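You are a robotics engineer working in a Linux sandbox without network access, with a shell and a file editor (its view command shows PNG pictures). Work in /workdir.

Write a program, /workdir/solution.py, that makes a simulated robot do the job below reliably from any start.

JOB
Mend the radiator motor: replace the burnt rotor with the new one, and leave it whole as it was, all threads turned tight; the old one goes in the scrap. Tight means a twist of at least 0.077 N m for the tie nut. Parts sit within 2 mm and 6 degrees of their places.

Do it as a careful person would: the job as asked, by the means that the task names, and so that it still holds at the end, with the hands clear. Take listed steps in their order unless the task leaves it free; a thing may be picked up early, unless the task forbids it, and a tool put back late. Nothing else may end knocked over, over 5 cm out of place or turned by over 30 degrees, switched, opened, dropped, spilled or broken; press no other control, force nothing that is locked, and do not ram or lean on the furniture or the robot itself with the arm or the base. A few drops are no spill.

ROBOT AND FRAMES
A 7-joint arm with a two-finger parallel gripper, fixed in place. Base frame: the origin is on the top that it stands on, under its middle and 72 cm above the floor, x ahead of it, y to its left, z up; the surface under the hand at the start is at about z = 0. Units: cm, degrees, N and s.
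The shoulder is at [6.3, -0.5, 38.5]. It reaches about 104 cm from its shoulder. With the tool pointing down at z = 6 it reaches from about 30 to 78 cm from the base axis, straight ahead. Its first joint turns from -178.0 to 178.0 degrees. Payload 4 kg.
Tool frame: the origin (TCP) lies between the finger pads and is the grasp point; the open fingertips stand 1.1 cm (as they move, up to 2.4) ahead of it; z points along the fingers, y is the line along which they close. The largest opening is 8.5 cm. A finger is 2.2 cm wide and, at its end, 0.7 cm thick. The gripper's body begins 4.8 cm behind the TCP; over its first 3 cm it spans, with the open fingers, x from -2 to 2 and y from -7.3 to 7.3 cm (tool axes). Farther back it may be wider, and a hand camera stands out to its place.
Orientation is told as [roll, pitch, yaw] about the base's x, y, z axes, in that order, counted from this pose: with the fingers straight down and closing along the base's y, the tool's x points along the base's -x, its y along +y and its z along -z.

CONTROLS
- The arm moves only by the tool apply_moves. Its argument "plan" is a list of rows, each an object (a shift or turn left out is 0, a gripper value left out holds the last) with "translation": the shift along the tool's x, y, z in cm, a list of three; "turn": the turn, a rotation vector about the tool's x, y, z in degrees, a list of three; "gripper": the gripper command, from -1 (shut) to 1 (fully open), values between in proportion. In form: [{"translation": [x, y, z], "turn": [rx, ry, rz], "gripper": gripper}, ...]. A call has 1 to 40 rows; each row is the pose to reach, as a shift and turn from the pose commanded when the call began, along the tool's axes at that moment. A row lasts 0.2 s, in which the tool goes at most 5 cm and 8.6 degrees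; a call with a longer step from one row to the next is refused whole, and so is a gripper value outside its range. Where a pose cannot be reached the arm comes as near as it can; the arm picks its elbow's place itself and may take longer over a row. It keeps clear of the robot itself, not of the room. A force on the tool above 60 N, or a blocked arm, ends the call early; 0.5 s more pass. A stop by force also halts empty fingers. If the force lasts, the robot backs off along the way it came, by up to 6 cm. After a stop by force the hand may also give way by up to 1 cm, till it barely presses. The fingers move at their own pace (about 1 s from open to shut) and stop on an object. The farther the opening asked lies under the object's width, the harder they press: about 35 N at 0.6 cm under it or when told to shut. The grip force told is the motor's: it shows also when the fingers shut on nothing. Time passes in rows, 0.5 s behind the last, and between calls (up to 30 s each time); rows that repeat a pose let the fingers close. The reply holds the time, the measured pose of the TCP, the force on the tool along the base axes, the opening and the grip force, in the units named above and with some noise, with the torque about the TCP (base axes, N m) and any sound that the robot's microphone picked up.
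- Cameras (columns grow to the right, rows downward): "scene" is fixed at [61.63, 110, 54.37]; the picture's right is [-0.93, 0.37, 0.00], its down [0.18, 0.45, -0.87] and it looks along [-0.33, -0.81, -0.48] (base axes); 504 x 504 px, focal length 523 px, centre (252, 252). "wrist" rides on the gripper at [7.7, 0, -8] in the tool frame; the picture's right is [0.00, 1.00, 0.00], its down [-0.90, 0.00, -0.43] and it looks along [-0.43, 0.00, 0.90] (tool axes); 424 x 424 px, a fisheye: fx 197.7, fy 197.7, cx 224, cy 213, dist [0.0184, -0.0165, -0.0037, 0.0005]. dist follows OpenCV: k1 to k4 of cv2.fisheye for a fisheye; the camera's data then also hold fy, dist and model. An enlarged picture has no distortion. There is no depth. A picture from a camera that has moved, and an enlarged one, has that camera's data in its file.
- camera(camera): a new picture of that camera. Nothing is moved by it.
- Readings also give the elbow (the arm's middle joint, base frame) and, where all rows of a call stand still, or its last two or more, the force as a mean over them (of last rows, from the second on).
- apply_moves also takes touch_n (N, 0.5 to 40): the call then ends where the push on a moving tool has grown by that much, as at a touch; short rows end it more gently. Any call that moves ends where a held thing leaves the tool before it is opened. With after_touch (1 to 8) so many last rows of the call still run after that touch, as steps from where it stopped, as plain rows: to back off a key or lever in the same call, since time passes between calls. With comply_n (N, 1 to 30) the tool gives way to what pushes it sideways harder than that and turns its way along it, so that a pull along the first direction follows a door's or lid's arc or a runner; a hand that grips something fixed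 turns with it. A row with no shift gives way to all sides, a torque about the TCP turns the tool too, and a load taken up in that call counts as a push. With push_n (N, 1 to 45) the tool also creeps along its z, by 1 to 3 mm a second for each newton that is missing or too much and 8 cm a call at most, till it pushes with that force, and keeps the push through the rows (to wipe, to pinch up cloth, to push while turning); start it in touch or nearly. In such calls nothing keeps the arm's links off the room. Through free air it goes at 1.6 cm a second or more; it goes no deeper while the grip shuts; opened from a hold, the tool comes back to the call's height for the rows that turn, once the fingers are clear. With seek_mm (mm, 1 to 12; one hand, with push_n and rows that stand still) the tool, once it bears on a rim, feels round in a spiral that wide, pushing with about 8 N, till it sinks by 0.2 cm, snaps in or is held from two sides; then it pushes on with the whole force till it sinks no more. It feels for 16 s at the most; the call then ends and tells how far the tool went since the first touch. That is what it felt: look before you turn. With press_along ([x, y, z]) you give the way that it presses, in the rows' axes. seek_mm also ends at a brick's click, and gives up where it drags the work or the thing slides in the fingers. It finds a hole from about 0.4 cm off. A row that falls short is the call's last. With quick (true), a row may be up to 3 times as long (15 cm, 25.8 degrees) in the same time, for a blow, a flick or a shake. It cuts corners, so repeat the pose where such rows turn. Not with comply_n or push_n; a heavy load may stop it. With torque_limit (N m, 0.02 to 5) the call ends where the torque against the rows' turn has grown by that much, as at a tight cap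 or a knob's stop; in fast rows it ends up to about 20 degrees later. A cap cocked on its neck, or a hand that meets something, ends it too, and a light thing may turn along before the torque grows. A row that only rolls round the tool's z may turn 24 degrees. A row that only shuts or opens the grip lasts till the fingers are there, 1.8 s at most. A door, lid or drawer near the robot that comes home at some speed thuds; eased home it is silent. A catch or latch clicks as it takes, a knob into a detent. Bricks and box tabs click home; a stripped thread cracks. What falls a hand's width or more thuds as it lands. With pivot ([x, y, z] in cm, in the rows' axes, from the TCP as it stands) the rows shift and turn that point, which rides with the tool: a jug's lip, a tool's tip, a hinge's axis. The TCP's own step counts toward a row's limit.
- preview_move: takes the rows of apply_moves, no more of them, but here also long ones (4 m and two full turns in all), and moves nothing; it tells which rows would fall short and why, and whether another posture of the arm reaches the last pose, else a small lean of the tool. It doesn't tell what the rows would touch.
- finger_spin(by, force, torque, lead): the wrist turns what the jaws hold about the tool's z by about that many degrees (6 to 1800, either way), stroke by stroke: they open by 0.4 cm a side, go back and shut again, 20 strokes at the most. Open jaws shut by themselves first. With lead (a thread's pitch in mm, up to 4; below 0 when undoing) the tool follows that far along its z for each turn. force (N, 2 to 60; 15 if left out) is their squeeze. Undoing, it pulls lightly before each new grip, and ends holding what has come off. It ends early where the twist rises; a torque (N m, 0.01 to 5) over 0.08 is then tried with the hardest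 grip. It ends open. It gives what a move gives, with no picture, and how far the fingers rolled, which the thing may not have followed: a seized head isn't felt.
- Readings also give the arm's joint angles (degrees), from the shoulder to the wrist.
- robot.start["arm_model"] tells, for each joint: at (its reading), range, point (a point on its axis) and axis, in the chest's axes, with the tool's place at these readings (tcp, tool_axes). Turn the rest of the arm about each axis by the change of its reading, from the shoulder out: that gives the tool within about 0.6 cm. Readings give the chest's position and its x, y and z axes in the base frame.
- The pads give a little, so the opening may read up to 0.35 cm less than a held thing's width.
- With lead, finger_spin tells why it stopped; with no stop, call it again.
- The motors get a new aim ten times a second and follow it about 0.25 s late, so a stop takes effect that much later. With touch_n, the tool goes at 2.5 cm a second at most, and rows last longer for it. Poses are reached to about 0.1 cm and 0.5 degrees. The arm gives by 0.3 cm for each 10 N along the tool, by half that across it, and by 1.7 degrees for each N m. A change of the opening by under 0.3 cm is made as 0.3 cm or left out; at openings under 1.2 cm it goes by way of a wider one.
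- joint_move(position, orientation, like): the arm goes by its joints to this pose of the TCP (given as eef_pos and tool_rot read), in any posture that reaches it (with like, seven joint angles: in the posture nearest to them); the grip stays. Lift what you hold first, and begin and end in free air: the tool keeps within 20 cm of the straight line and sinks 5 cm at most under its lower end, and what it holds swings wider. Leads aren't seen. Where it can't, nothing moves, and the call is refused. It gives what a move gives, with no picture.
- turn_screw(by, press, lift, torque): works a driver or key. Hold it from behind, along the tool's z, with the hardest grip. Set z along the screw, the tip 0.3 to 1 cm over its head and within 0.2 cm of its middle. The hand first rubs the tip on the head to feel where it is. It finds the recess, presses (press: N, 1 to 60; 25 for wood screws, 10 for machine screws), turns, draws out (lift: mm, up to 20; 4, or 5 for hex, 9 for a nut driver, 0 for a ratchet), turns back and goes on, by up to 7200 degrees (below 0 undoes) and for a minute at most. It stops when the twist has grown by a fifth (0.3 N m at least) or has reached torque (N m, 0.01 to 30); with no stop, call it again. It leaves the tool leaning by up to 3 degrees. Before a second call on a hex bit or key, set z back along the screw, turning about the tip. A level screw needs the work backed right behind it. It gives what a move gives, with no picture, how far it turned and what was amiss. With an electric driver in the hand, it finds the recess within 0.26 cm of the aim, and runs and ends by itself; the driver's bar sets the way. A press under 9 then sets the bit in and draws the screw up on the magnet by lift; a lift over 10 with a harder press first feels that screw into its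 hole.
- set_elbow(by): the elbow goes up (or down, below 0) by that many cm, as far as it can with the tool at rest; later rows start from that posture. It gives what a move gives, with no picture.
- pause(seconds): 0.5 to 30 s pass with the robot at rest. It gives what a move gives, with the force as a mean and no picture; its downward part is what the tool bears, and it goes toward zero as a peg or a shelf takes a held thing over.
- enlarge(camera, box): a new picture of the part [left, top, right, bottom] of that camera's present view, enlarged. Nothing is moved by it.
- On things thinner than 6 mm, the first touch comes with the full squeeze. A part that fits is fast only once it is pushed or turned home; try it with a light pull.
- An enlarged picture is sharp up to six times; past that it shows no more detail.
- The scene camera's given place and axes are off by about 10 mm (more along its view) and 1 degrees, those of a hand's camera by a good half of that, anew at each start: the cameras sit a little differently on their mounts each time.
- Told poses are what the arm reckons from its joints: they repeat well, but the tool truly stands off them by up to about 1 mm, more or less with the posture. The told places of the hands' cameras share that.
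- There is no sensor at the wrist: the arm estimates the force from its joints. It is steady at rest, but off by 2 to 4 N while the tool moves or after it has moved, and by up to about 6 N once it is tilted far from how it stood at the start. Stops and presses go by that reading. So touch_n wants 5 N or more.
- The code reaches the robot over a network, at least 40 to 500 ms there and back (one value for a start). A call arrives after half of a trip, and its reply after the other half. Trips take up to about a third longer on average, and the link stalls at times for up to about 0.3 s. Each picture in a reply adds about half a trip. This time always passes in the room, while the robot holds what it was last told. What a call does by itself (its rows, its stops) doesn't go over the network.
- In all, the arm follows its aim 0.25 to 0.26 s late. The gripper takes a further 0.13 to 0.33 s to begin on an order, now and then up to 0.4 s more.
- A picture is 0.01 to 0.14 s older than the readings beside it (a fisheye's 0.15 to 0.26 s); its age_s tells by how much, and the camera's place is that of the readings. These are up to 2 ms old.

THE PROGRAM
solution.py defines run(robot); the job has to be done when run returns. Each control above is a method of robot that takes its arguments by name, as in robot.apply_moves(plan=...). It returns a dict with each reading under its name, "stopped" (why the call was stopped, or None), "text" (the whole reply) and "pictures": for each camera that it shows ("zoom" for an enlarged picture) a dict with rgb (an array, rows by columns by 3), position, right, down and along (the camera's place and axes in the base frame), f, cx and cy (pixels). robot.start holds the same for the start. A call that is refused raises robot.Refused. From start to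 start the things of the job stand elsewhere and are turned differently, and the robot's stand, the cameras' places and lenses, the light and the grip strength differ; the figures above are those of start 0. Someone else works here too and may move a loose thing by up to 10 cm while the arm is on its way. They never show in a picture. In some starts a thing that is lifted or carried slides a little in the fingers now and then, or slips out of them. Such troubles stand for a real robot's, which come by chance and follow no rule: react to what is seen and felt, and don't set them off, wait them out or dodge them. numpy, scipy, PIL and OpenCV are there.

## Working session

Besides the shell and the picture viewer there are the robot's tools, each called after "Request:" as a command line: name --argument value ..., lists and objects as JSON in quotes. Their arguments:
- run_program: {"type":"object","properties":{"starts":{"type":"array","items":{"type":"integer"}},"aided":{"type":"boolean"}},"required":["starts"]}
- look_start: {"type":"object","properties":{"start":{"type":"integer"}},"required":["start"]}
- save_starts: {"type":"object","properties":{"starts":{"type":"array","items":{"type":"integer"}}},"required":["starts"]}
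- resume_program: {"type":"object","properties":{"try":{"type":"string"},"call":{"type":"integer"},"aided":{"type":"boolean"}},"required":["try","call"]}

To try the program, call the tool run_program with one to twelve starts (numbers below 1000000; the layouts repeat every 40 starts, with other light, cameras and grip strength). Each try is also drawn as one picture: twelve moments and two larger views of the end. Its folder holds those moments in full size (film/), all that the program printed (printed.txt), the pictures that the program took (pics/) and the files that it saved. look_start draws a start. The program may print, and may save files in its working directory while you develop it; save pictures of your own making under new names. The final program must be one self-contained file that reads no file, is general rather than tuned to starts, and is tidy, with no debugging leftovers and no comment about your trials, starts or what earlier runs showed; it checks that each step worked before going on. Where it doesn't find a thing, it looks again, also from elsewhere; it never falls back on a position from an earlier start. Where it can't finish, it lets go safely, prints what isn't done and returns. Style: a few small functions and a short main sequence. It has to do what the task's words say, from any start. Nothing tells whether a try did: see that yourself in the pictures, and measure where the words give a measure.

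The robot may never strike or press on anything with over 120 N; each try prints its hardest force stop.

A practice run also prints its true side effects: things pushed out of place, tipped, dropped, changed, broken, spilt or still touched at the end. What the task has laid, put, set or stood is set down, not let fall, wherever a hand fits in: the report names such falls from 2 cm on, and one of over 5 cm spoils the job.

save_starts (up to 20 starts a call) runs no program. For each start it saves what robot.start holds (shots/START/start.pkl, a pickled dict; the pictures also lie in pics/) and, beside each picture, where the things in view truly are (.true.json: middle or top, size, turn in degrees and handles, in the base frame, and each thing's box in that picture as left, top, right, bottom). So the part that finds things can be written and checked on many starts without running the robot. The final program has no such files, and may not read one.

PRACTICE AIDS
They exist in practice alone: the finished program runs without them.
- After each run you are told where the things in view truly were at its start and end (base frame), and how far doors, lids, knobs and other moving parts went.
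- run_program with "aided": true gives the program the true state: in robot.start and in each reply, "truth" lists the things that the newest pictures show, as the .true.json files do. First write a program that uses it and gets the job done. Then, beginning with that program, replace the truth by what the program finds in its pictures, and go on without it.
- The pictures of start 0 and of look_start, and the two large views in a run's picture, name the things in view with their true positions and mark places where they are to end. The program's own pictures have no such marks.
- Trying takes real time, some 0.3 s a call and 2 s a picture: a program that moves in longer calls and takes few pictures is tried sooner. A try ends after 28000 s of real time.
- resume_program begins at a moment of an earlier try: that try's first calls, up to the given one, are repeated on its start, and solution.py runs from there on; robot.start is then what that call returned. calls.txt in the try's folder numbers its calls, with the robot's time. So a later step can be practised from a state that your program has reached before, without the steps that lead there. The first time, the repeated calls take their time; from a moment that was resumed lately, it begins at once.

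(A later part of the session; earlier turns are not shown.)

View /workdir/v/a.png

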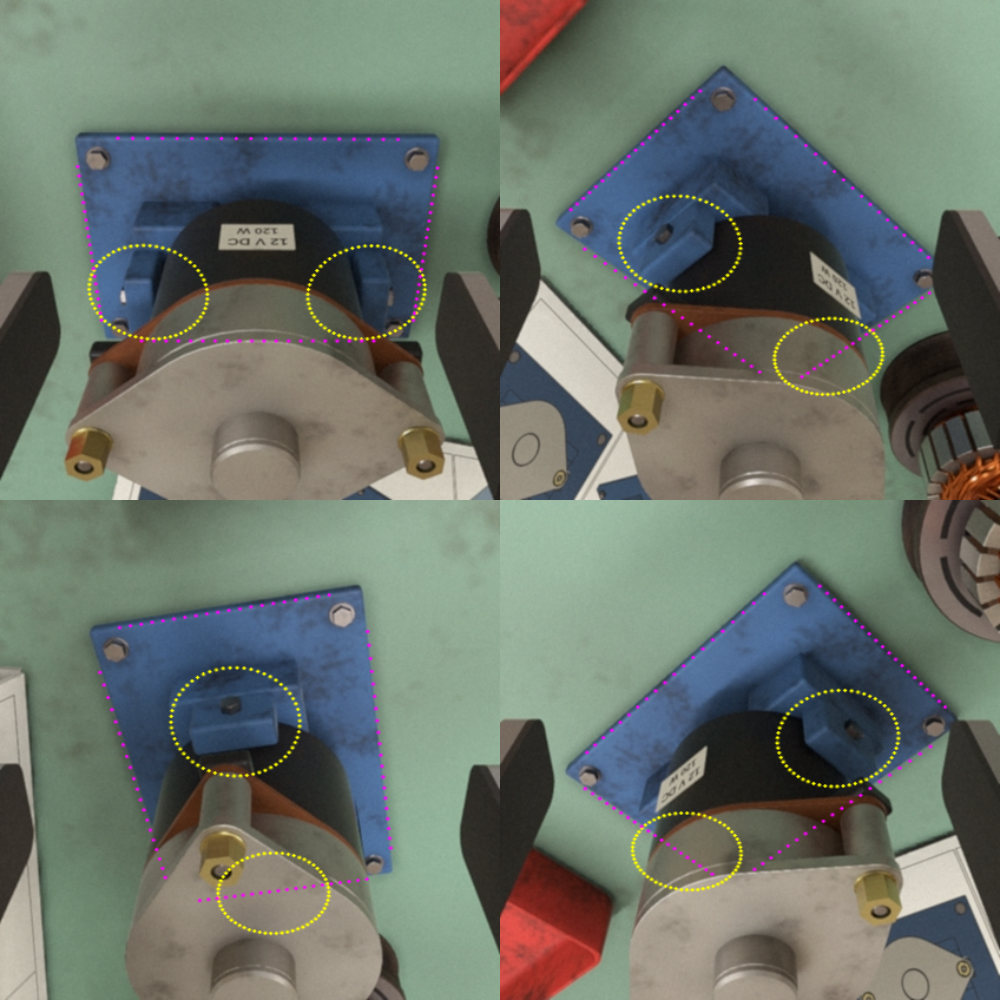

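```bash
cd /workdir && wc -l src/*.py && cat src/a_head.py src/b_parts.py src/e_bench.py
```

```text
  137 src/a_head.py
   85 src/b_parts.py
  160 src/c_view.py
  218 src/d_hand.py
  122 src/e_bench.py
  238 src/f_find.py
  248 src/g_job.py
 1208 total
"""Replaces the burnt rotor of the radiator motor.

Everything is found by fitting outlines to the edges in the hand camera's pictures. A part's frame
stands at the middle of its foot, z up. The motor's frame stands on the bench, x along its studs.
The hand's frame is the tool's turned over, so that its z points up too. Units: cm and degrees.
"""
from contextlib import suppress
from copy import deepcopy
from dataclasses import dataclass
from functools import cached_property
from itertools import chain, product
from operator import itemgetter

import cv2
import numpy as np
from scipy import ndimage
from scipy.optimize import least_squares
from scipy.spatial.transform import Rotation

UP = np.array([0.0, 0.0, 1.0])


class Trouble(Exception):
    """A step did not go as it should."""


# ---------------------------------------------------------------- geometry

def wrap(angle, period=360.0):
    return (angle + period / 2) % period - period / 2


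def heading(yaw):
    return np.array([np.cos(np.radians(yaw)), np.sin(np.radians(yaw)), 0.0])


def bearing(vector):
    return float(np.degrees(np.arctan2(vector[1], vector[0])))


def turned(vector):
    """The rotation matrix of a rotation vector."""
    return Rotation.from_rotvec(vector, degrees=True).as_matrix()


def turn_of(matrix):
    return Rotation.from_matrix(matrix).as_rotvec(degrees=True)


def apart(a, b):
    """The level distance between points."""
    return np.linalg.norm((np.asarray(a) - b)[..., :2], axis=-1)


class Pose:
    """A place and three axes: the columns of a matrix, or just a yaw."""

    def __init__(self, place, axes=0.0):
        self.place = np.array(place, float)
        self.axes = turned(UP * axes) if np.isscalar(axes) else np.array(axes, float)

    def __matmul__(self, other):
        if isinstance(other, Pose):
            return Pose(self @ other.place, self.axes @ other.axes)
        return np.asarray(other, float) @ self.axes.T + self.place

    def inverse(self):
        return Pose(-self.place @ self.axes, self.axes.T)

    def shifted(self, by):
        return Pose(self.place + by, self.axes)

    def at_height(self, z):
        return self.shifted(UP * (z - self.z))

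    def nudged(self, step):
        """Shifted by step[:3] and turned by step[3:], in its own axes."""
        return self @ Pose(step[:3], turned(step[3:]))

    @property
    def z(self):
        return float(self.place[2])

    @property
    def yaw(self):
        return bearing(self.axes[:, 0])

    @property
    def tilt(self):
        return float(np.degrees(np.arccos(np.clip(self.axes[2, 2], -1, 1))))


def spin(yaw):
    return Pose([0, 0, 0], yaw)


def lean(angle):
    """A turn about y; above 0 it tips the z axis toward x."""
    return Pose([0, 0, 0], turned([0, angle, 0]))


# An outline holds the edges of a thing, a row for each point on them: the point, the way that the
# edge runs there, and the side from which it shows. A side much longer than 1 marks a line on a round
# wall, which shows only where the view grazes it.

def circle(radius, z, x=0.0, count=40, outward=0.0, upward=1.0):
    a = np.linspace(0, 2 * np.pi, count, endpoint=False)
    c, s, zero = np.cos(a), np.sin(a), np.zeros(count)
    return np.column_stack([x + radius * c, radius * s, zero + z, -s, c, zero, outward * c, outward * s, zero + upward])


def polygon(corners, z, per_side):
    corners, rows = np.array(corners, float), []
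    for a, b in zip(corners, np.roll(corners, -1, axis=0)):
        along = (b - a) / np.linalg.norm(b - a)
        rows += [[*(a + (b - a) * t), z, *along, 0, *UP] for t in np.linspace(0.12, 0.88, per_side)]
    return np.array(rows)


def lozenge(radius, ear, reach, z):
    """The rim of a disc with two round ears at x = +-reach, joined by straight flanks."""
    bend = np.arccos((radius - ear) / reach)
    normal = np.r_[np.linspace(0.15, 0.9, 4) * bend, np.full(12, bend),
                   bend + np.linspace(0.1, 0.9, 6) * (np.pi / 2 - bend)]
    c, s = np.cos(normal), np.sin(normal)
    flank = np.r_[np.zeros(4), np.linspace(0.05, 0.95, 12) * reach * np.sin(bend), np.zeros(6)]
    on_ear = np.arange(len(normal)) < 16
    r = np.where(on_ear, ear, radius)
    x, y = on_ear * reach + r * c - flank * s, r * s + flank * c
    quarter = np.column_stack([x, y, 0 * c + z, -s, c, 0 * c, np.tile(UP, (len(c), 1))])
    return np.vstack([quarter * np.tile([i, j, 1], 3) for i in (1, -1) for j in (1, -1)])


def size_of(outline):
    return float(np.linalg.norm(outline[:, :2], axis=1).max())


# ---------------------------------------------------------------- the things of the job

STUD_X, STUD_TOP = 5.7, 13.3
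STUDS = (STUD_X, -STUD_X)
BASE_PLATE = (9.0, 6.5, 0.8)    # half its length, half its width, its height
TRAY_FLOOR, TRAY_RIM = 0.4, 4.0


def ears(z):
    """The rim and the two holes that the cover and the brush plate share."""
    return np.vstack([lozenge(4.6, 0.92, STUD_X, z)] + [circle(0.38, z, x, 12) for x in STUDS])


HEXAGON = polygon([heading(30 + 60 * k)[:2] * 0.693 for k in range(6)], 1.0, 8)
RIBS = [[*heading(30 + 60 * k)[:2] * 0.693, z, *UP, *heading(60 * (k + side))]
        for k in range(6) for side in (0, 1) for z in (0.3, 0.5, 0.7, 0.9)]
NUT_TOP = np.vstack([HEXAGON, circle(0.33, 1.0)])
NUT = np.vstack([NUT_TOP, np.column_stack([HEXAGON[:, :6], np.cross(HEXAGON[:, 3:6], UP)])[::2], RIBS,
                 circle(0.33, 0.0, upward=-1), circle(0.71, 0.0, upward=-1), circle(0.73, 0.02, outward=1, upward=0)])
COVER = ears(2.7)
WALL = [[*heading(yaw)[:2] * 0.9, z, *UP, *heading(yaw) * 7]
        for yaw in range(0, 360, 10) for z in np.linspace(0.15, 0.85, 7)]
SPACER = np.vstack([circle(0.895, 0.98), circle(0.62, 1.0), circle(0.895, 0.02, outward=1, upward=-0.05),
                    circle(0.895, 0.98, outward=1, upward=0), circle(0.55, 0.07, outward=-1, upward=-0.5), WALL])
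BRUSHES = [polygon([(spin(yaw) @ [x, y, 0])[:2] for x, y in ((1.5, -0.55), (2.72, -0.55), (2.72, 0.55), (1.5, 0.55))],
                   1.6, 3) for yaw in (45, 135, 225, 315)]
PLATE = np.vstack([ears(0.3)] + BRUSHES)
SHAFT = np.vstack([circle(0.36, 11.0), circle(0.5, 10.86)])
ROTOR = np.vstack([SHAFT[::2], circle(1.35, 9.2), circle(3.8, 6.3)])
TRAY = polygon([(8.5, 7), (-8.5, 7), (-8.5, -7), (8.5, -7)], TRAY_RIM, 20)

# Tints are log(red / green) and log(blue / green), counted from the bench's own.
BLUE, RED, BRASS, GREY, BROWN, COPPER = (-0.15, 0.36), (1.1, 0.07), (0.31, -0.33), (0.22, 0.07), (0.68, -0.26), (0.82, -0.6)


@dataclass(eq=False)
class Part:
    name: str
    outline: np.ndarray
    tint: tuple
    period: float           # the turn after which it looks the same; 0 if it is round
    height: float
    seat: tuple             # where its foot comes to rest, in the motor's frame
    entry: float            # the height of its foot at which it first meets the motor
    grip: float             # the height of the TCP over its foot
    width: float            # between the fingers
    tilts: tuple = (0,)     # the ways in which it is sought on the bench
    pose: Pose = None       # where it was last seen
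    held: Pose = None       # where it is in the hand's frame, while the hand has it

    @property
    def radius(self):
        return size_of(self.outline)

    @property
    def middle(self):
        return UP * self.height / 2

    @property
    def small(self):
        return self.radius < 1.0

    def rest(self, tilt):
        """The height of its middle over what it rests on."""
        return (self.width if on_side(tilt) else self.height) / 2


def on_side(tilt):
    return 45 < abs(tilt) < 135


def motor_parts():
    nuts = [Part(f"{which} tie nut", NUT, BRASS, 60, 1.0, (x, 0, 12.95), STUD_TOP, 2.68, 1.2, (0, 90, -90, 180))
            for which, x in zip(("first", "second"), STUDS)]
    cover = Part("end cover", COVER, GREY, 180, 4.2, (0, 0, 9.6), STUD_TOP, 5.3, 3.0)
    spacer = Part("spacer", SPACER, GREY, 0, 1.0, (0, 0, 10.8), 12.6, 2.68, 1.8, (0, 90, -90))
    plate = Part("brush plate", PLATE, BROWN, 180, 1.6, (0, 0, 9.3), STUD_TOP, 2.65, 5.4)
    rotors = [Part(f"{which} rotor", ROTOR, tint, 0, 11.0, (0, 0, 1.6), 5.2, 10.2, 2.7)
              for which, tint in (("burnt", GREY), ("new", COPPER))]
    return [*nuts, cover, spacer, plate, *rotors]


TIGHT_NUT = 12.3    # the height of a nut's foot when it is turned right down


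# ---------------------------------------------------------------- the bench

SURVEY_HEIGHT = 38.0
TALL, OFF_BENCH = 30.0, 6.0     # the most that an unknown thing is taken to stand, and the height taken beyond the bench
MOTOR_COLUMNS = ((0, 4.6, 12.3), (0, 1.0, 13.8), (5.2, 2.8, 4.5), (4.5, 1.8, 12.3), (STUD_X, 0.4, STUD_TOP))  # x, r, top
ROTOR_COLUMNS = ((5.0, 8.5), (2.6, 10.0), (1.7, 11.8))     # r and top, with a margin


class Survey:
    """The bench round the motor as a grid: where it is `bare`, the `heights` that things may have, and their `least`."""
    CELLS, CELL = 130, 0.4

    def __init__(self, view, motor):
        self.view, self.motor = view, motor
        self.points = motor @ grid(self.CELLS, self.CELL)
        self.tints = view.tints(motor, self.CELLS, self.CELL)
        self.bare = ndimage.binary_opening(tinted(self.tints, (0, 0), 0.11), iterations=2)
        if self.bare.mean() < 0.02:
            raise Trouble("the bench does not show")
        hull = cv2.convexHull(cv2.findNonZero(self.bare.astype(np.uint8)))
        bench = cv2.fillConvexPoly(np.zeros(self.bare.shape, np.uint8), hull, 1) > 0
        self.heights = np.where(bench, np.where(ndimage.binary_opening(bench & ~self.bare), TALL, 0.0), OFF_BENCH)
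        self.heights[ndimage.binary_dilation(tinted(self.tints, RED, 0.45), iterations=2)] = TRAY_RIM + 0.5
        self.heights[self.shadow(motor.place, 7.3, STUD_TOP) | self.shadow(motor.place, 11.8, 0)] = BASE_PLATE[2]
        for (x, radius, height), side in product(MOTOR_COLUMNS, (1, -1)):
            self.reserve(motor @ [side * x, 0, 0], radius, height)
        self.motor_heights = np.where(self.heights < TALL, self.heights, 0) * (apart(self.points, motor.place) < 8.5)
        self.least = np.zeros_like(self.heights)

    def shadow(self, place, radius, height):
        """The cells that something of this size hides."""
        eye = self.view.camera.place
        rays = [self.points + (eye - self.points) * z / eye[2] for z in np.linspace(0, height, 6)]
        return (np.min([apart(ray, place) for ray in rays], axis=0) < radius) & ~self.bare

    def know(self, place, radius, height):
        """Tells that what shows at a place is a thing of this size."""
        shadow = self.shadow(place, radius, height)
        self.heights[shadow] = np.maximum(self.motor_heights[shadow], height + 0.3)
        self.least[shadow & (self.motor_heights == 0)] = 0

    def size_up(self):
        """Unknown things may rise from their edges like a steep roof; big ones do so for sure from their near edge."""
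        unknown = self.heights == TALL
        inward, labels = ndimage.distance_transform_edt(unknown) * self.CELL, ndimage.label(unknown)[0]
        big = unknown & (np.bincount(labels.ravel())[labels] * self.CELL ** 2 > 220)
        eye = self.view.camera.place
        toward = (eye - self.points) / (apart(self.points, eye)[..., None] + 1e-9)
        behind = big * sum(self.read(big, self.points + toward * step) for step in range(1, 16))
        self.least = np.maximum(np.minimum(self.motor_heights, 9.3) - 1.0, 1.8 * behind)
        self.heights[unknown] = np.clip(3.5 + 2.5 * inward, self.least, TALL)[unknown]

    def reserve(self, place, radius, height):
        taken = apart(self.points, place) < radius
        self.bare[taken] = False
        self.heights[taken] = np.maximum(self.heights[taken], height)

    def read(self, table, points):
        index = np.rint((self.motor.inverse() @ points)[..., :2] / self.CELL).astype(int)
        index = np.clip(index, -self.CELLS, self.CELLS) + self.CELLS
        return table[index[..., 0], index[..., 1]]

    def depths(self, heights, points):
        """How deep the points lie in things of these heights, or in a margin round them."""
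        return np.maximum(self.read(ndimage.maximum_filter(heights, 5), points) - points[..., 2], 0)

    def by_ease(self, poses, opening, cost):
        """Those poses of the hand that the arm reaches and that leave it room; the roomiest and cheapest first."""
        points, costs = swept_points(opening), {}
        for pose in poses:
            strains = np.maximum(strain(pose), strain(pose.at_height(max(pose.z, 20) + 6)))
            filled = pose @ points
            if strains.max() < 0.97 and (filled[:, 2] > self.read(self.least, filled)).all():
                crowding = 0.05 * self.depths(self.heights, filled).sum() + 3 * self.depths(self.motor_heights, filled).max()
                contact = np.clip(self.read(self.heights, filled) - filled[:, 2], 0, 1).max()
                costs[pose] = crowding + 3 * contact + (strains ** 4).sum() + 3 * (strains[6] > 0.9) + cost(pose)
        return sorted(costs, key=costs.get)

    def free_spots(self, part, stance, held, start):
        """Poses of the hand that set a part down with room to take it up again, the nearest to the pose `start` first.

        `stance` is the pose of the hand over a spot at the origin, `held` that of the part in the hand.
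        """
        spots = self.points[::3, self.CELLS - 54:self.CELLS + 55:3].reshape(-1, 3)
        spots = spots[(apart(spots, self.motor.place) < 40) & (np.abs(apart(spots, SHOULDER) - 49.5) < 16.5)]
        room = ndimage.distance_transform_edt(self.bare) * self.CELL
        hand = np.vstack([pose @ swept_points(part.width + 2) for pose in (stance, Pose(UP * part.grip))])
        footprint = np.vstack([stance @ held @ part.outline[::3, :3], hand[hand[:, 2] < 1.5]])
        worths = {}
        for facing in (spin(start.yaw + turn) for turn in range(-150, 181, 30)):
            margin = self.read(room, spots[:, None] + facing @ footprint).min(1)
            free, margin = spots[margin > 0.8], margin[margin > 0.8]
            crowding = self.depths(self.heights, free[:, None] + facing @ hand[hand[:, 2] < TALL][::2]).sum(1)
            worth = np.minimum(margin, 2.5) - 0.12 * apart(free, start.place) - 0.1 * crowding
            for index in np.argsort(-worth)[:40]:
                pose = (facing @ stance).shifted(free[index])
                if strain(pose).max() < 0.88:
                    worths[pose] = worth[index] - 0.008 * abs(posture(pose)[6] - posture(start)[6])
                    break
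        return sorted(worths, key=worths.get, reverse=True)


def blue_places(view):
    """Where a picture shows something blue standing on the bench, as the motor's vice is."""
    plane = Pose(SHOULDER * [1, 1, 0] + UP)
    tints = view.tints(plane, 80, 1.0)
    blue = ndimage.gaussian_filter(tinted(tints, BLUE, 0.2).astype(float), 4)
    green = ndimage.uniform_filter(tinted(tints, (0, 0), 0.12).astype(float), 40)
    points = plane @ grid(80, 1.0)
    scores = blue * green * (np.abs(apart(points, SHOULDER) - 50) < 22)
    return [points[index] for index in peaks(scores, 15, 0.02)]


def blobs(view, centre, reach, part):
    """Patches of the part's tint and size on the level of a point, within `reach` of it: (clearness, place)."""
    cell = 0.3 if part.radius > 2 else 0.12
    cells, width = int(reach / cell), 0.55 * part.radius / cell
    marked = tinted(view.tints(Pose(centre), cells, cell), part.tint, 0.2).astype(float)
    scores = ndimage.gaussian_filter(marked, width) - ndimage.gaussian_filter(marked, 2 * width)
    return [(scores[index], centre + grid(cells, cell)[index]) for index in peaks(scores, int(4 * width), 0.07)]
```

```bash
cd /workdir && cat src/f_find.py
```

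```text
# ---------------------------------------------------------------- finding the motor and its parts

FOUND = 0.35    # the least score of an outline that is really there


class Job:
    def __init__(self, robot):
        self.robot, self.hand, self.parts = robot, Hand(robot), motor_parts()
        self.motor = self.survey = None
        self.bumped = []    # grips on the way to which the hand met something

    def seat(self, part):
        return self.motor @ Pose(part.seat)

    def over_motor(self, x, y, z, turn=0.0):
        """A pose of the hand in the motor's frame; with no turn the fingers close along the studs."""
        return self.motor @ Pose([x, y, z], 90.0 + turn)

    def in_motor(self, part, pose=None):
        pose = pose or part.pose
        return pose is not None and pose.tilt < 20 and pose.z > 1.1 and apart(pose.place, self.seat(part).place) < 1.0

    def spares_new_rotor(self, part, pose):
        """Whether the hand keeps well away from the new rotor, which topples easily, as it handles a part."""
        rotor = self.parts[-1]
        if part is rotor or not rotor.pose or self.in_motor(rotor):
            return True
        points = rotor.pose.inverse() @ (pose @ swept_points(part.width + 1.6))
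        return not any(((apart(points, 0) < radius) & (points[:, 2] < top)).any() for radius, top in ROTOR_COLUMNS)

    def floor(self, place):
        """The height of what a thing at this place stands on, beside the motor."""
        return BASE_PLATE[2] if (np.abs(self.motor.inverse() @ place)[:2] < BASE_PLATE[:2]).all() else 0.0


def motor_guesses(job):
    """Places where the motor may be: from the first pictures, then from a sweep round the robot."""
    for camera in ("wrist", "scene"):
        yield from blue_places(View(job.robot.start["pictures"][camera]))[:1]
    ahead = bearing(job.hand.first_pose.place - SHOULDER)
    for turn in (0, -40, 40):
        job.hand.fly(Pose(SHOULDER + 42 * heading(ahead + turn), ahead + turn + 180).at_height(45))
        yield from blue_places(job.hand.look())[:2]


def find_motor(job):
    """Finds the motor by its cover, and counts its x axis the way that suits the wrist."""
    hand = job.hand
    for guess in motor_guesses(job):
        yaw = hand.aim.yaw if strain(Pose(guess, hand.aim.yaw))[6] < 0.9 else 180
        hand.fly(Pose(guess, yaw).at_height(SURVEY_HEIGHT))
        near = Pose(guess).at_height(9.6)
        cover, score = match(hand.zoom(near @ (UP * 2.7), 17), COVER, near, 10, 90)
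        if score > FOUND:
            choices = [(cover @ spin(turn)).at_height(0) for turn in (0, 180)]
            job.motor = min(choices, key=lambda motor: strain(motor @ Pose(UP * 20, 90))[6])
            return calibrate(job)
    raise Trouble("the motor was not found")


def calibrate(job):
    """Looks at the tie nuts from several sides, to learn how the camera sits and where the motor is."""
    hand, sights = job.hand, []
    way = -np.sign(posture(job.over_motor(0, 0, 22))[6])

    def misfit(values):
        motor, gaps = job.motor @ Pose([*values[6:8], 0], values[8]), []
        for picture, x, pixel in sights:
            view, top = View(picture, values[:6]), motor @ [x, 0, STUD_TOP]
            gaps += list((view.pixels(top) - pixel) * view.pixel_size(top))
        return np.r_[gaps, 0.02 * values[:6], 0.01 * values[6:]]

    for x, y, z, turn in ((0, 0, 22, 0), (0, 0, 22, 80), (0, 0, 22, 160), (0, 7, 21, 0), (-5, -1, 29, 0), (5, 3, 25, 0)):
        hand.fly(job.over_motor(x, y, z, way * turn))
        for stud in STUDS:
            near = job.motor @ Pose([stud, 0, TIGHT_NUT])
            view = hand.zoom(near @ UP, 3.0)
            pose, score = match(view, NUT_TOP, near, 2.0, 30)
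            if score > FOUND:
                sights.append((view.picture, stud, view.pixels(refine(view, NUT_TOP, pose, (1, 0, 10))[0] @ UP)))
        fit = least_squares(misfit, np.r_[hand.mount, 0, 0, 0], loss="soft_l1", f_scale=0.04)
        hand.mount, job.motor = fit.x[:6], job.motor @ Pose([*fit.x[6:8], 0], fit.x[8])
    if np.count_nonzero(np.abs(fit.fun[:-9]) < 0.06) < 19:
        raise Trouble("the views of the tie nuts do not agree")
    for part in job.parts[:-1]:
        part.pose = job.seat(part).at_height(TIGHT_NUT if part.outline is NUT else part.seat[2])


def take_survey(job, x=0.0, y=0.0):
    """Looks over the bench from above the motor."""
    job.hand.fly(job.over_motor(x, y, SURVEY_HEIGHT))
    survey = job.survey = Survey(job.hand.look(), job.motor)
    new_rotor = job.parts[-1]
    if not new_rotor.held and not job.in_motor(new_rotor):
        for _, place in blobs(survey.view, job.motor @ new_rotor.middle, 40, new_rotor)[:1]:
            new_rotor.pose = Pose(place).at_height(0)
    for part in sorted(job.parts, key=lambda part: part.height):
        if part.pose and not part.held and not job.in_motor(part):
            survey.know(part.pose @ part.middle, part.radius + 1.0, part.height)
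    survey.size_up()


def recognise(job, part, guess, doubt):
    """Looks for the part close to a guess, in each way that it may lie: (its pose, how well it fits, up to 1)."""
    seated = job.in_motor(part, guess)
    outline = SHAFT if seated and part.outline is ROTOR else part.outline
    view = job.hand.zoom(guess @ outline[:, :3].mean(0), size_of(outline) + doubt)
    middle, fits = Pose(guess @ part.middle, guess.yaw), []
    floor = max(middle.z - part.rest(guess.tilt), job.floor(middle.place))
    for tilt in (0,) if seated else part.tilts:
        near = middle.at_height(floor + part.rest(tilt)) @ lean(tilt) @ Pose(-part.middle)
        pose, score = match(view, outline, near, doubt, 90 if on_side(tilt) else part.period / 2)
        pose, share = refine(view, outline, pose, (0.3, 4 * (part.period == 180), 10 * bool(part.period or tilt)))
        fits.append((pose, (score + share) / 2))
    pose, fit = max(fits, key=itemgetter(1))
    inside = pose @ (part.middle + 0.88 * (view.facing(outline, pose)[:, :3] - part.middle))
    right_tint = part.outline is ROTOR or tinted(view.tints_at(inside), part.tint, 0.2).mean() > 0.3
    for other in job.parts:
        if other.outline is part.outline and other is not part and other.pose and not other.held:
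            here, there = view.pixels([pose @ part.middle, other.pose @ part.middle])
            fit *= apart(here, there) * view.pixel_size(pose.place) > 0.9
    return pose, fit if right_tint else fit - 0.15


def sightings(job, part):
    """What looks like the part in enlarged pictures of the motor's top and of the bench: (merit, pose)."""
    tiles = [(job.motor @ [x, y, 0], 12) for x, y in product((-40, -20, 0, 20, 40), (-10, 10, 28))]
    patches = [patch for centre, reach in [(job.motor @ (UP * part.seat[2]), 7)] + tiles
               for patch in blobs(job.hand.zoom(centre + part.middle, reach), centre + part.middle, reach, part)]
    for _, place in sorted(patches, key=itemgetter(0), reverse=True)[:12]:
        if apart(place, SHOULDER) < 80:
            guess = Pose(place - part.middle, part.pose.yaw if part.pose else 0.0)
            pose, fit = recognise(job, part, guess, 0.4 + 0.5 * part.radius)
            clutter = 1 - job.survey.read(job.survey.bare, pose.place + circle(2.2, 0)[:, :3]).mean()
            yield fit - 0.3 * part.small * clutter, pose


def search(job, part):
    """Poses in which a part that has gone astray may be, as seen from several places; the doubtful ones come last."""
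    doubtful = []
    for x, y in ((0, 0), (12, -9), (-12, -9), (0, 10)):
        if strain(job.over_motor(x, y, SURVEY_HEIGHT)).max() < 0.97:
            take_survey(job, x, y)
            seen = sorted(sightings(job, part), key=itemgetter(0), reverse=True)
            yield from (pose for merit, pose in seen if merit > 0.56)
            doubtful += [(merit, pose) for merit, pose in seen if 0.25 < merit <= 0.56]
    take_survey(job)
    yield from (pose for _, pose in sorted(doubtful, key=itemgetter(0), reverse=True)[:8])


def grips(job, part, pose, yaw):
    """The poses of the hand in which it can take a part at this pose, the easiest and nearest to this yaw first."""
    def cost(grip):
        turns_it_over = bool(part.period) and on_side(pose.tilt) and grip.axes[:, 0] @ pose.axes[:, 2] > 0
        bumps = sum(apart(grip.place, other.place) < 2 and np.linalg.norm(turn_of(grip.axes.T @ other.axes)) < 10
                    for other in job.bumped)
        slant = abs(grip.tilt - 28 * (pose.tilt > 45))
        return 0.25 * slant + 0.006 * abs(wrap(grip.yaw - yaw)) + 15 * turns_it_over + 20 * bumps

    if job.in_motor(part, pose):
        turn = wrap(pose.yaw - job.motor.yaw, part.period) if part.period else 0.0
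        return [Pose(pose @ (UP * part.grip), job.motor.yaw + 90 + turn)]
    poses = [grip for grip in (small_grips if part.small else big_grips)(part, pose) if job.spares_new_rotor(part, grip)]
    return job.survey.by_ease(poses, part.width + 1.6, cost)


def big_grips(part, pose):
    for turn, angle in product(range(0, 360, int(part.period) or 20), (0, 10, 18) if part.outline is ROTOR else (0,)):
        yield pose @ Pose(UP * (part.grip - 1.5), 90 + turn) @ lean(angle) @ Pose(UP * (1.5 + 0.02 * angle))


def small_grips(part, pose):
    """Grips from above, or leaning: to get past something, or to tip an upset part over afterwards."""
    floor = max((pose @ part.middle)[2] - part.rest(pose.tilt), 0)
    first, step = (bearing(pose.axes[:, 2]), 180) if on_side(pose.tilt) else (pose.yaw + 90, int(part.period) or 20)
    for turn, angle in product(range(0, 360, step), (0, -15, -28) + (15, 28) * (pose.tilt < 45)):
        grip = Pose(pose @ part.middle, first + turn) @ lean(angle) @ Pose([-0.02 * angle, 0, 2.4])
        yield grip.shifted(UP * (floor + (0.2 if pose.tilt > 45 else 0.28) - (grip @ [1.1 * np.sign(angle), 0, -2.4])[2]))


def standoff(part):
    """How far back from its grip the fingertips are clear of a part."""
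    return part.height - part.grip + 3.3


def hover(job, part, guess):
    """Goes to where the camera has a close view of a part, and measures it; tells whether it is there."""
    if not job.in_motor(part, guess):
        job.survey.know(guess @ part.middle, part.radius + 1.0, part.height)
    for grip in grips(job, part, guess, job.motor.yaw + 90)[:1]:
        job.hand.rise()
        job.hand.grip(max(part.width + 1.6, min(2 * part.radius, FULLY_OPEN)))
        job.bumped.append(grip)
        job.hand.fly(grip @ Pose([2.5, 0, standoff(part) + 2.7]))
        job.bumped.pop()
        pose, fit = recognise(job, part, guess, 2.5 if part.outline is ROTOR and guess.z < 1 else 1.2)
        if fit > 0.55:
            part.pose = pose
            return True
    return False


def locate(job, part):
    """Finds the part: where it was last, on its seat if it may have fallen there, or anywhere else."""
    guesses = [part.pose] if part.pose else []
    if part.pose and part.pose.z < 1 and apart(part.pose.place, job.seat(part).place) < 4:
        guesses = [job.seat(part)]
    if not any(hover(job, part, guess) for guess in chain(guesses, search(job, part))):
        raise Trouble(f"the {part.name} was not found")


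def measure_in_hand(job, part):
    """Sees how the part sits in the fingers. It may have slid down, which a small one shows by its place alone."""
    hand, fits = job.hand, []
    near = hand.pose @ part.held
    view = hand.zoom(near @ part.outline[:, :3].mean(0), part.radius + 1.0)
    for slide in (0.0, 0.3, 0.6):
        pose = match(view, part.outline, near.shifted(-UP * slide), 0.9, 4 if part.period else 0)[0]
        for _ in range(2):
            pose, share = refine(view, part.outline, pose, (0.3 * (not part.small), 2.5, 5 * bool(part.period)))
        oddness = 0.1 * slide + part.small * (0.2 * slide + apart(pose @ part.middle, near @ part.middle))
        fits.append((share - oddness, share, pose))
    _, share, pose = max(fits, key=itemgetter(0))
    if share > 0.4:
        part.held = hand.pose.inverse() @ pose


def find_tray(job):
    survey = job.survey
    red = ndimage.gaussian_filter(tinted(survey.tints, RED, 0.45) * 1.0, 12)
    for index in peaks(red, 15, 0.25):
        near = Pose(survey.points[index], job.motor.yaw)
        tray, score = match(job.hand.zoom(near @ (UP * 3), 15), TRAY, near, 4, 90)
        if score > FOUND:
            return tray
    raise Trouble("the scrap tray was not found")
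```

```bash
cd /workdir && cat src/g_job.py
```

```text
# ---------------------------------------------------------------- handling

TIGHT = 0.14    # N m
TIP_OVER = 66   # the turn that tips an upset part onto its next face


def straddle(job, part):
    """Finds the part and brings the open fingers round it."""
    hand = job.hand
    locate(job, part)
    for grip in grips(job, part, part.pose, hand.aim.yaw)[:1]:
        above = grip @ Pose(UP * standoff(part))
        job.bumped.append(grip)
        if abs(wrap(grip.yaw - hand.aim.yaw)) > 35 or abs(grip.tilt - hand.aim.tilt) > 5:
            hand.fly(above)
        hand.grip(part.width + 1.6)
        hand.approach(above)
        hand.approach(grip)
        return job.bumped.pop()
    raise Trouble(f"the hand can't get at the {part.name}")


def take_hold(job, part):
    """Closes the fingers on a part; a nut on its stud is turned off it."""
    hand = job.hand
    for _ in range(7):
        straddle(job, part)
        if part.outline is not NUT or not job.in_motor(part):
            return hand.grip(0)
        stopped = hand.twist(-1800)
        part.pose = hand.pose @ Pose(-UP * part.grip, -90)
        if "still held" in stopped:
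            return
    raise Trouble(f"the {part.name} does not come off")


def pick(job, part):
    """Takes hold of a part and lifts it free."""
    hand = job.hand
    if hand.part is part:
        return
    take_hold(job, part)
    if abs(hand.opening - part.width) > 0.35:
        raise Trouble(f"the fingers did not close on the {part.name}")
    if part.period != 180 and part.pose.tilt < 45:
        part.pose = part.pose @ spin(wrap((part.pose.inverse() @ hand.pose).yaw - 90))
    hand.part, part.held = part, hand.pose.inverse() @ part.pose
    lift = max(part.entry + 0.6 - part.pose.z, 0.5) if job.in_motor(part) else 3.5 if part.outline is ROTOR else 0.5
    if hand.move(hand.aim.shifted(UP * lift), step=0.5, touch=25):
        raise Trouble(f"the {part.name} is stuck")


def let_go(job, part):
    hand = job.hand
    hand.release()
    hand.grip(part.width + 1.6)
    hand.move(hand.aim @ Pose(UP * standoff(part)), step=0.8)


def stance_for(part):
    """The pose of the hand that sets the held part down at the origin: as it stood, or tipped over if it was upset."""
    points = part.held @ [[x, y, z] for x, y, _ in part.outline[:, :3] for z in (0, part.height)]
    stance = Pose([0, 0, 0], part.held.axes.T)
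    if part.pose.tilt > 45:
        stance = lean(min(TIP_OVER - (part.pose @ part.held.inverse()).tilt, 50))
        points = np.vstack([points, [1.15, 0, -2.8]])   # the lower corner of the fingertips
    stance = spin(-stance.yaw) @ stance
    return stance.shifted(-(stance @ part.held @ part.middle) * [1, 1, 0] - UP * (stance @ points)[:, 2].min())


def spots_for(job, part):
    """Where the hand can set the held part down, and still leave room for bigger ones that are to come off."""
    survey = deepcopy(job.survey)
    *loose_parts, burnt_rotor, _ = job.parts
    for other in loose_parts:
        if job.in_motor(burnt_rotor) and job.in_motor(other) and other.radius > part.radius + 1:
            grip = Pose(UP * other.grip)
            for spot in survey.free_spots(other, grip, grip.inverse() @ spin(-90), job.over_motor(0, 0, 17))[:1]:
                survey.reserve(spot.place, other.radius - 0.5, other.height)
    spots = survey.free_spots(part, stance_for(part), part.held, job.hand.aim)
    return [spot for spot in spots if job.spares_new_rotor(part, spot)]


def set_aside(job, part):
    """Sets the held part down on the bench, and looks at it there."""
    hand = job.hand
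    above = hand.carry([spot.shifted(UP * 2.5) for spot in spots_for(job, part)])
    if hand.lower(above.z - 2.5) > 1.0:
        raise Trouble(f"something is under the {part.name}")
    let_go(job, part)
    part.pose = Pose(part.pose @ part.middle, part.pose.yaw).at_height(0)
    locate(job, part)


def park(job, part):
    """Takes a part off the motor, or from where it has fallen, and stands it on the bench."""
    for _ in range(6):
        if not part.held:
            take_survey(job)
        pick(job, part)
        set_aside(job, part)
        if part.pose.tilt < 45:
            return
    raise Trouble(f"the {part.name} does not stand upright")


def tray_is_filled(job, tray):
    return tinted(job.survey.read(job.survey.tints, tray @ grid(12, 0.5)), RED, 0.45).mean() < 0.85


def lay_down(hand, rotor):
    """With the rotor's foot on the tray's floor, draws its head over till it lies; it turns in the fingers."""
    length, way = -rotor.held.z, heading(bearing(hand.aim.axes[:, 2]))
    slope = np.arccos(min((hand.pose.z - TRAY_FLOOR - 0.3) / length, 1))
    arc = [length * (way * np.sin(angle) + UP * np.cos(angle)) for angle in np.linspace(slope, np.radians(50), 3)]
    for start, end in zip(arc, arc[1:]):
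        hand.move(hand.aim.shifted(end - start), step=0.4, touch=15)


def scrap(job, rotor):
    """Lays the rotor into the tray."""
    hand = job.hand
    take_survey(job)
    tray = find_tray(job)
    if rotor.held or job.in_motor(rotor) or not tray_is_filled(job, tray):
        pick(job, rotor)
        poses = [tray @ spin(turn) @ Pose([-5.2 * side, 0, -1.5]) @ lean(30 * side) @ Pose(UP * rotor.grip)
                 for turn in range(0, 360, 15) for side in (1, -1)]
        lows = job.survey.by_ease(poses, rotor.width + 1.6, lambda pose: 0.006 * abs(wrap(pose.yaw - hand.aim.yaw)))
        above = hand.carry([pose.shifted(UP * 7) for pose in lows])
        hand.move(above.shifted(-UP * 6), step=0.3, touch=7)
        if hand.pose.z > TRAY_FLOOR + rotor.grip + 1.0:
            raise Trouble("the rotor met something over the tray")
        lay_down(hand, rotor)
        let_go(job, rotor)
        take_survey(job)
        if not tray_is_filled(job, find_tray(job)):
            raise Trouble("the rotor is not in the tray")


def pick_squarely(job, part):
    """Picks a part; a small one that can only be taken askew is first stood in the open."""
    for _ in range(4):
        if not part.held:
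            take_survey(job)
        pick(job, part)
        if not part.small or part.held.tilt < 10:
            return
        park(job, part)
    raise Trouble(f"the {part.name} can't be taken squarely")


def insert(job, part):
    """Takes up a part and lowers it onto its seat in the motor."""
    hand = job.hand
    pick_squarely(job, part)
    for _ in range(3):
        hand.carry([(job.seat(part).at_height(OVER_STUDS) @ part.held.inverse())])
        measure_in_hand(job, part)
        goal = job.seat(part) @ part.held.inverse()
        hand.move(goal.at_height(hand.aim.z), step=1.5)
        hand.move(goal.shifted(UP * (part.entry + 0.5 - part.seat[2])), step=1.5)
        if hand.lower(goal.z) > 0.2:
            hand.feel_for_hole()
        if hand.pose.z < goal.z + 0.2 or hand.lower(goal.z) < 0.2:
            return
    raise Trouble(f"the {part.name} does not go home")


def sits_home(job, part, z):
    """Looks whether a part is in its place in the motor, with its foot at the height z."""
    seat = job.seat(part).at_height(z)
    return (hover(job, part, seat) and apart(part.pose.place, seat.place) < 0.25 and abs(part.pose.z - z) < 0.3
            and part.pose.tilt < 3)


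def fit(job, part):
    """Puts a part into its place in the motor."""
    insert(job, part)
    let_go(job, part)
    if not sits_home(job, part, part.seat[2]):
        raise Trouble(f"the {part.name} does not sit in its place")


def screw_on(job, nut):
    """Puts a nut on its stud and turns it down till it is tight, and stays so at a second try."""
    hand, stops = job.hand, 0
    for _ in range(10):
        if job.in_motor(nut) and not nut.held:
            straddle(job, nut)
        if nut.held or not job.in_motor(nut):
            insert(job, nut)
            hand.release()
            stops = 0
        stops += "twist" in hand.twist(180 if stops else 1800, torque=TIGHT)
        nut.pose = nut.pose.at_height(hand.pose.z - nut.grip)
        if stops == 2:
            break
    else:
        raise Trouble(f"the {nut.name} does not get tight")
    if not sits_home(job, nut, TIGHT_NUT):
        park(job, nut)
        raise Trouble(f"the {nut.name} got tight before it was down")


# ---------------------------------------------------------------- the job

def attempt(job, step, *arguments):
    """Does a step, and starts it anew after trouble; tells whether it got done."""
    for _ in range(6):
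        try:
            step(job, *arguments)
            return True
        except (Trouble, job.robot.Refused) as trouble:
            print(f"{step.__name__}: {trouble}")
            if not job.hand.part:
                job.hand.grip(job.hand.opening + 1.5)
    return False


def can_wait(job, step, *parts):
    """A part that has fallen where the hand can't get at it yet is sought again when it is needed."""
    return step is park and not job.hand.part and not job.in_motor(parts[0])


def clear_away(job):
    """Sets down what is still held, and takes the hand out of the way."""
    hand = job.hand
    if hand.part:
        with suppress(Trouble, job.robot.Refused):
            set_aside(job, hand.part)
    if hand.part:
        hand.move(hand.aim.at_height(2.5), step=0.5, touch=8)
        let_go(job, hand.part)
    hand.rise()


def run(robot):
    job = Job(robot)
    first_nut, second_nut, cover, spacer, plate, burnt_rotor, new_rotor = job.parts
    steps = [(find_motor,), (park, first_nut), (park, second_nut), (park, cover), (park, spacer), (park, plate),
             (scrap, burnt_rotor), (fit, new_rotor), (fit, plate), (fit, spacer), (fit, cover),
             (screw_on, first_nut), (screw_on, second_nut)]
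    while steps and (attempt(job, *steps[0]) or can_wait(job, *steps[0])):
        steps.pop(0)
    attempt(job, clear_away)
    undone = [" ".join([step.__name__, *(part.name for part in parts)]) for step, *parts in steps]
    print("Not done: " + ", ".join(undone) if undone else "The motor is mended.")
```

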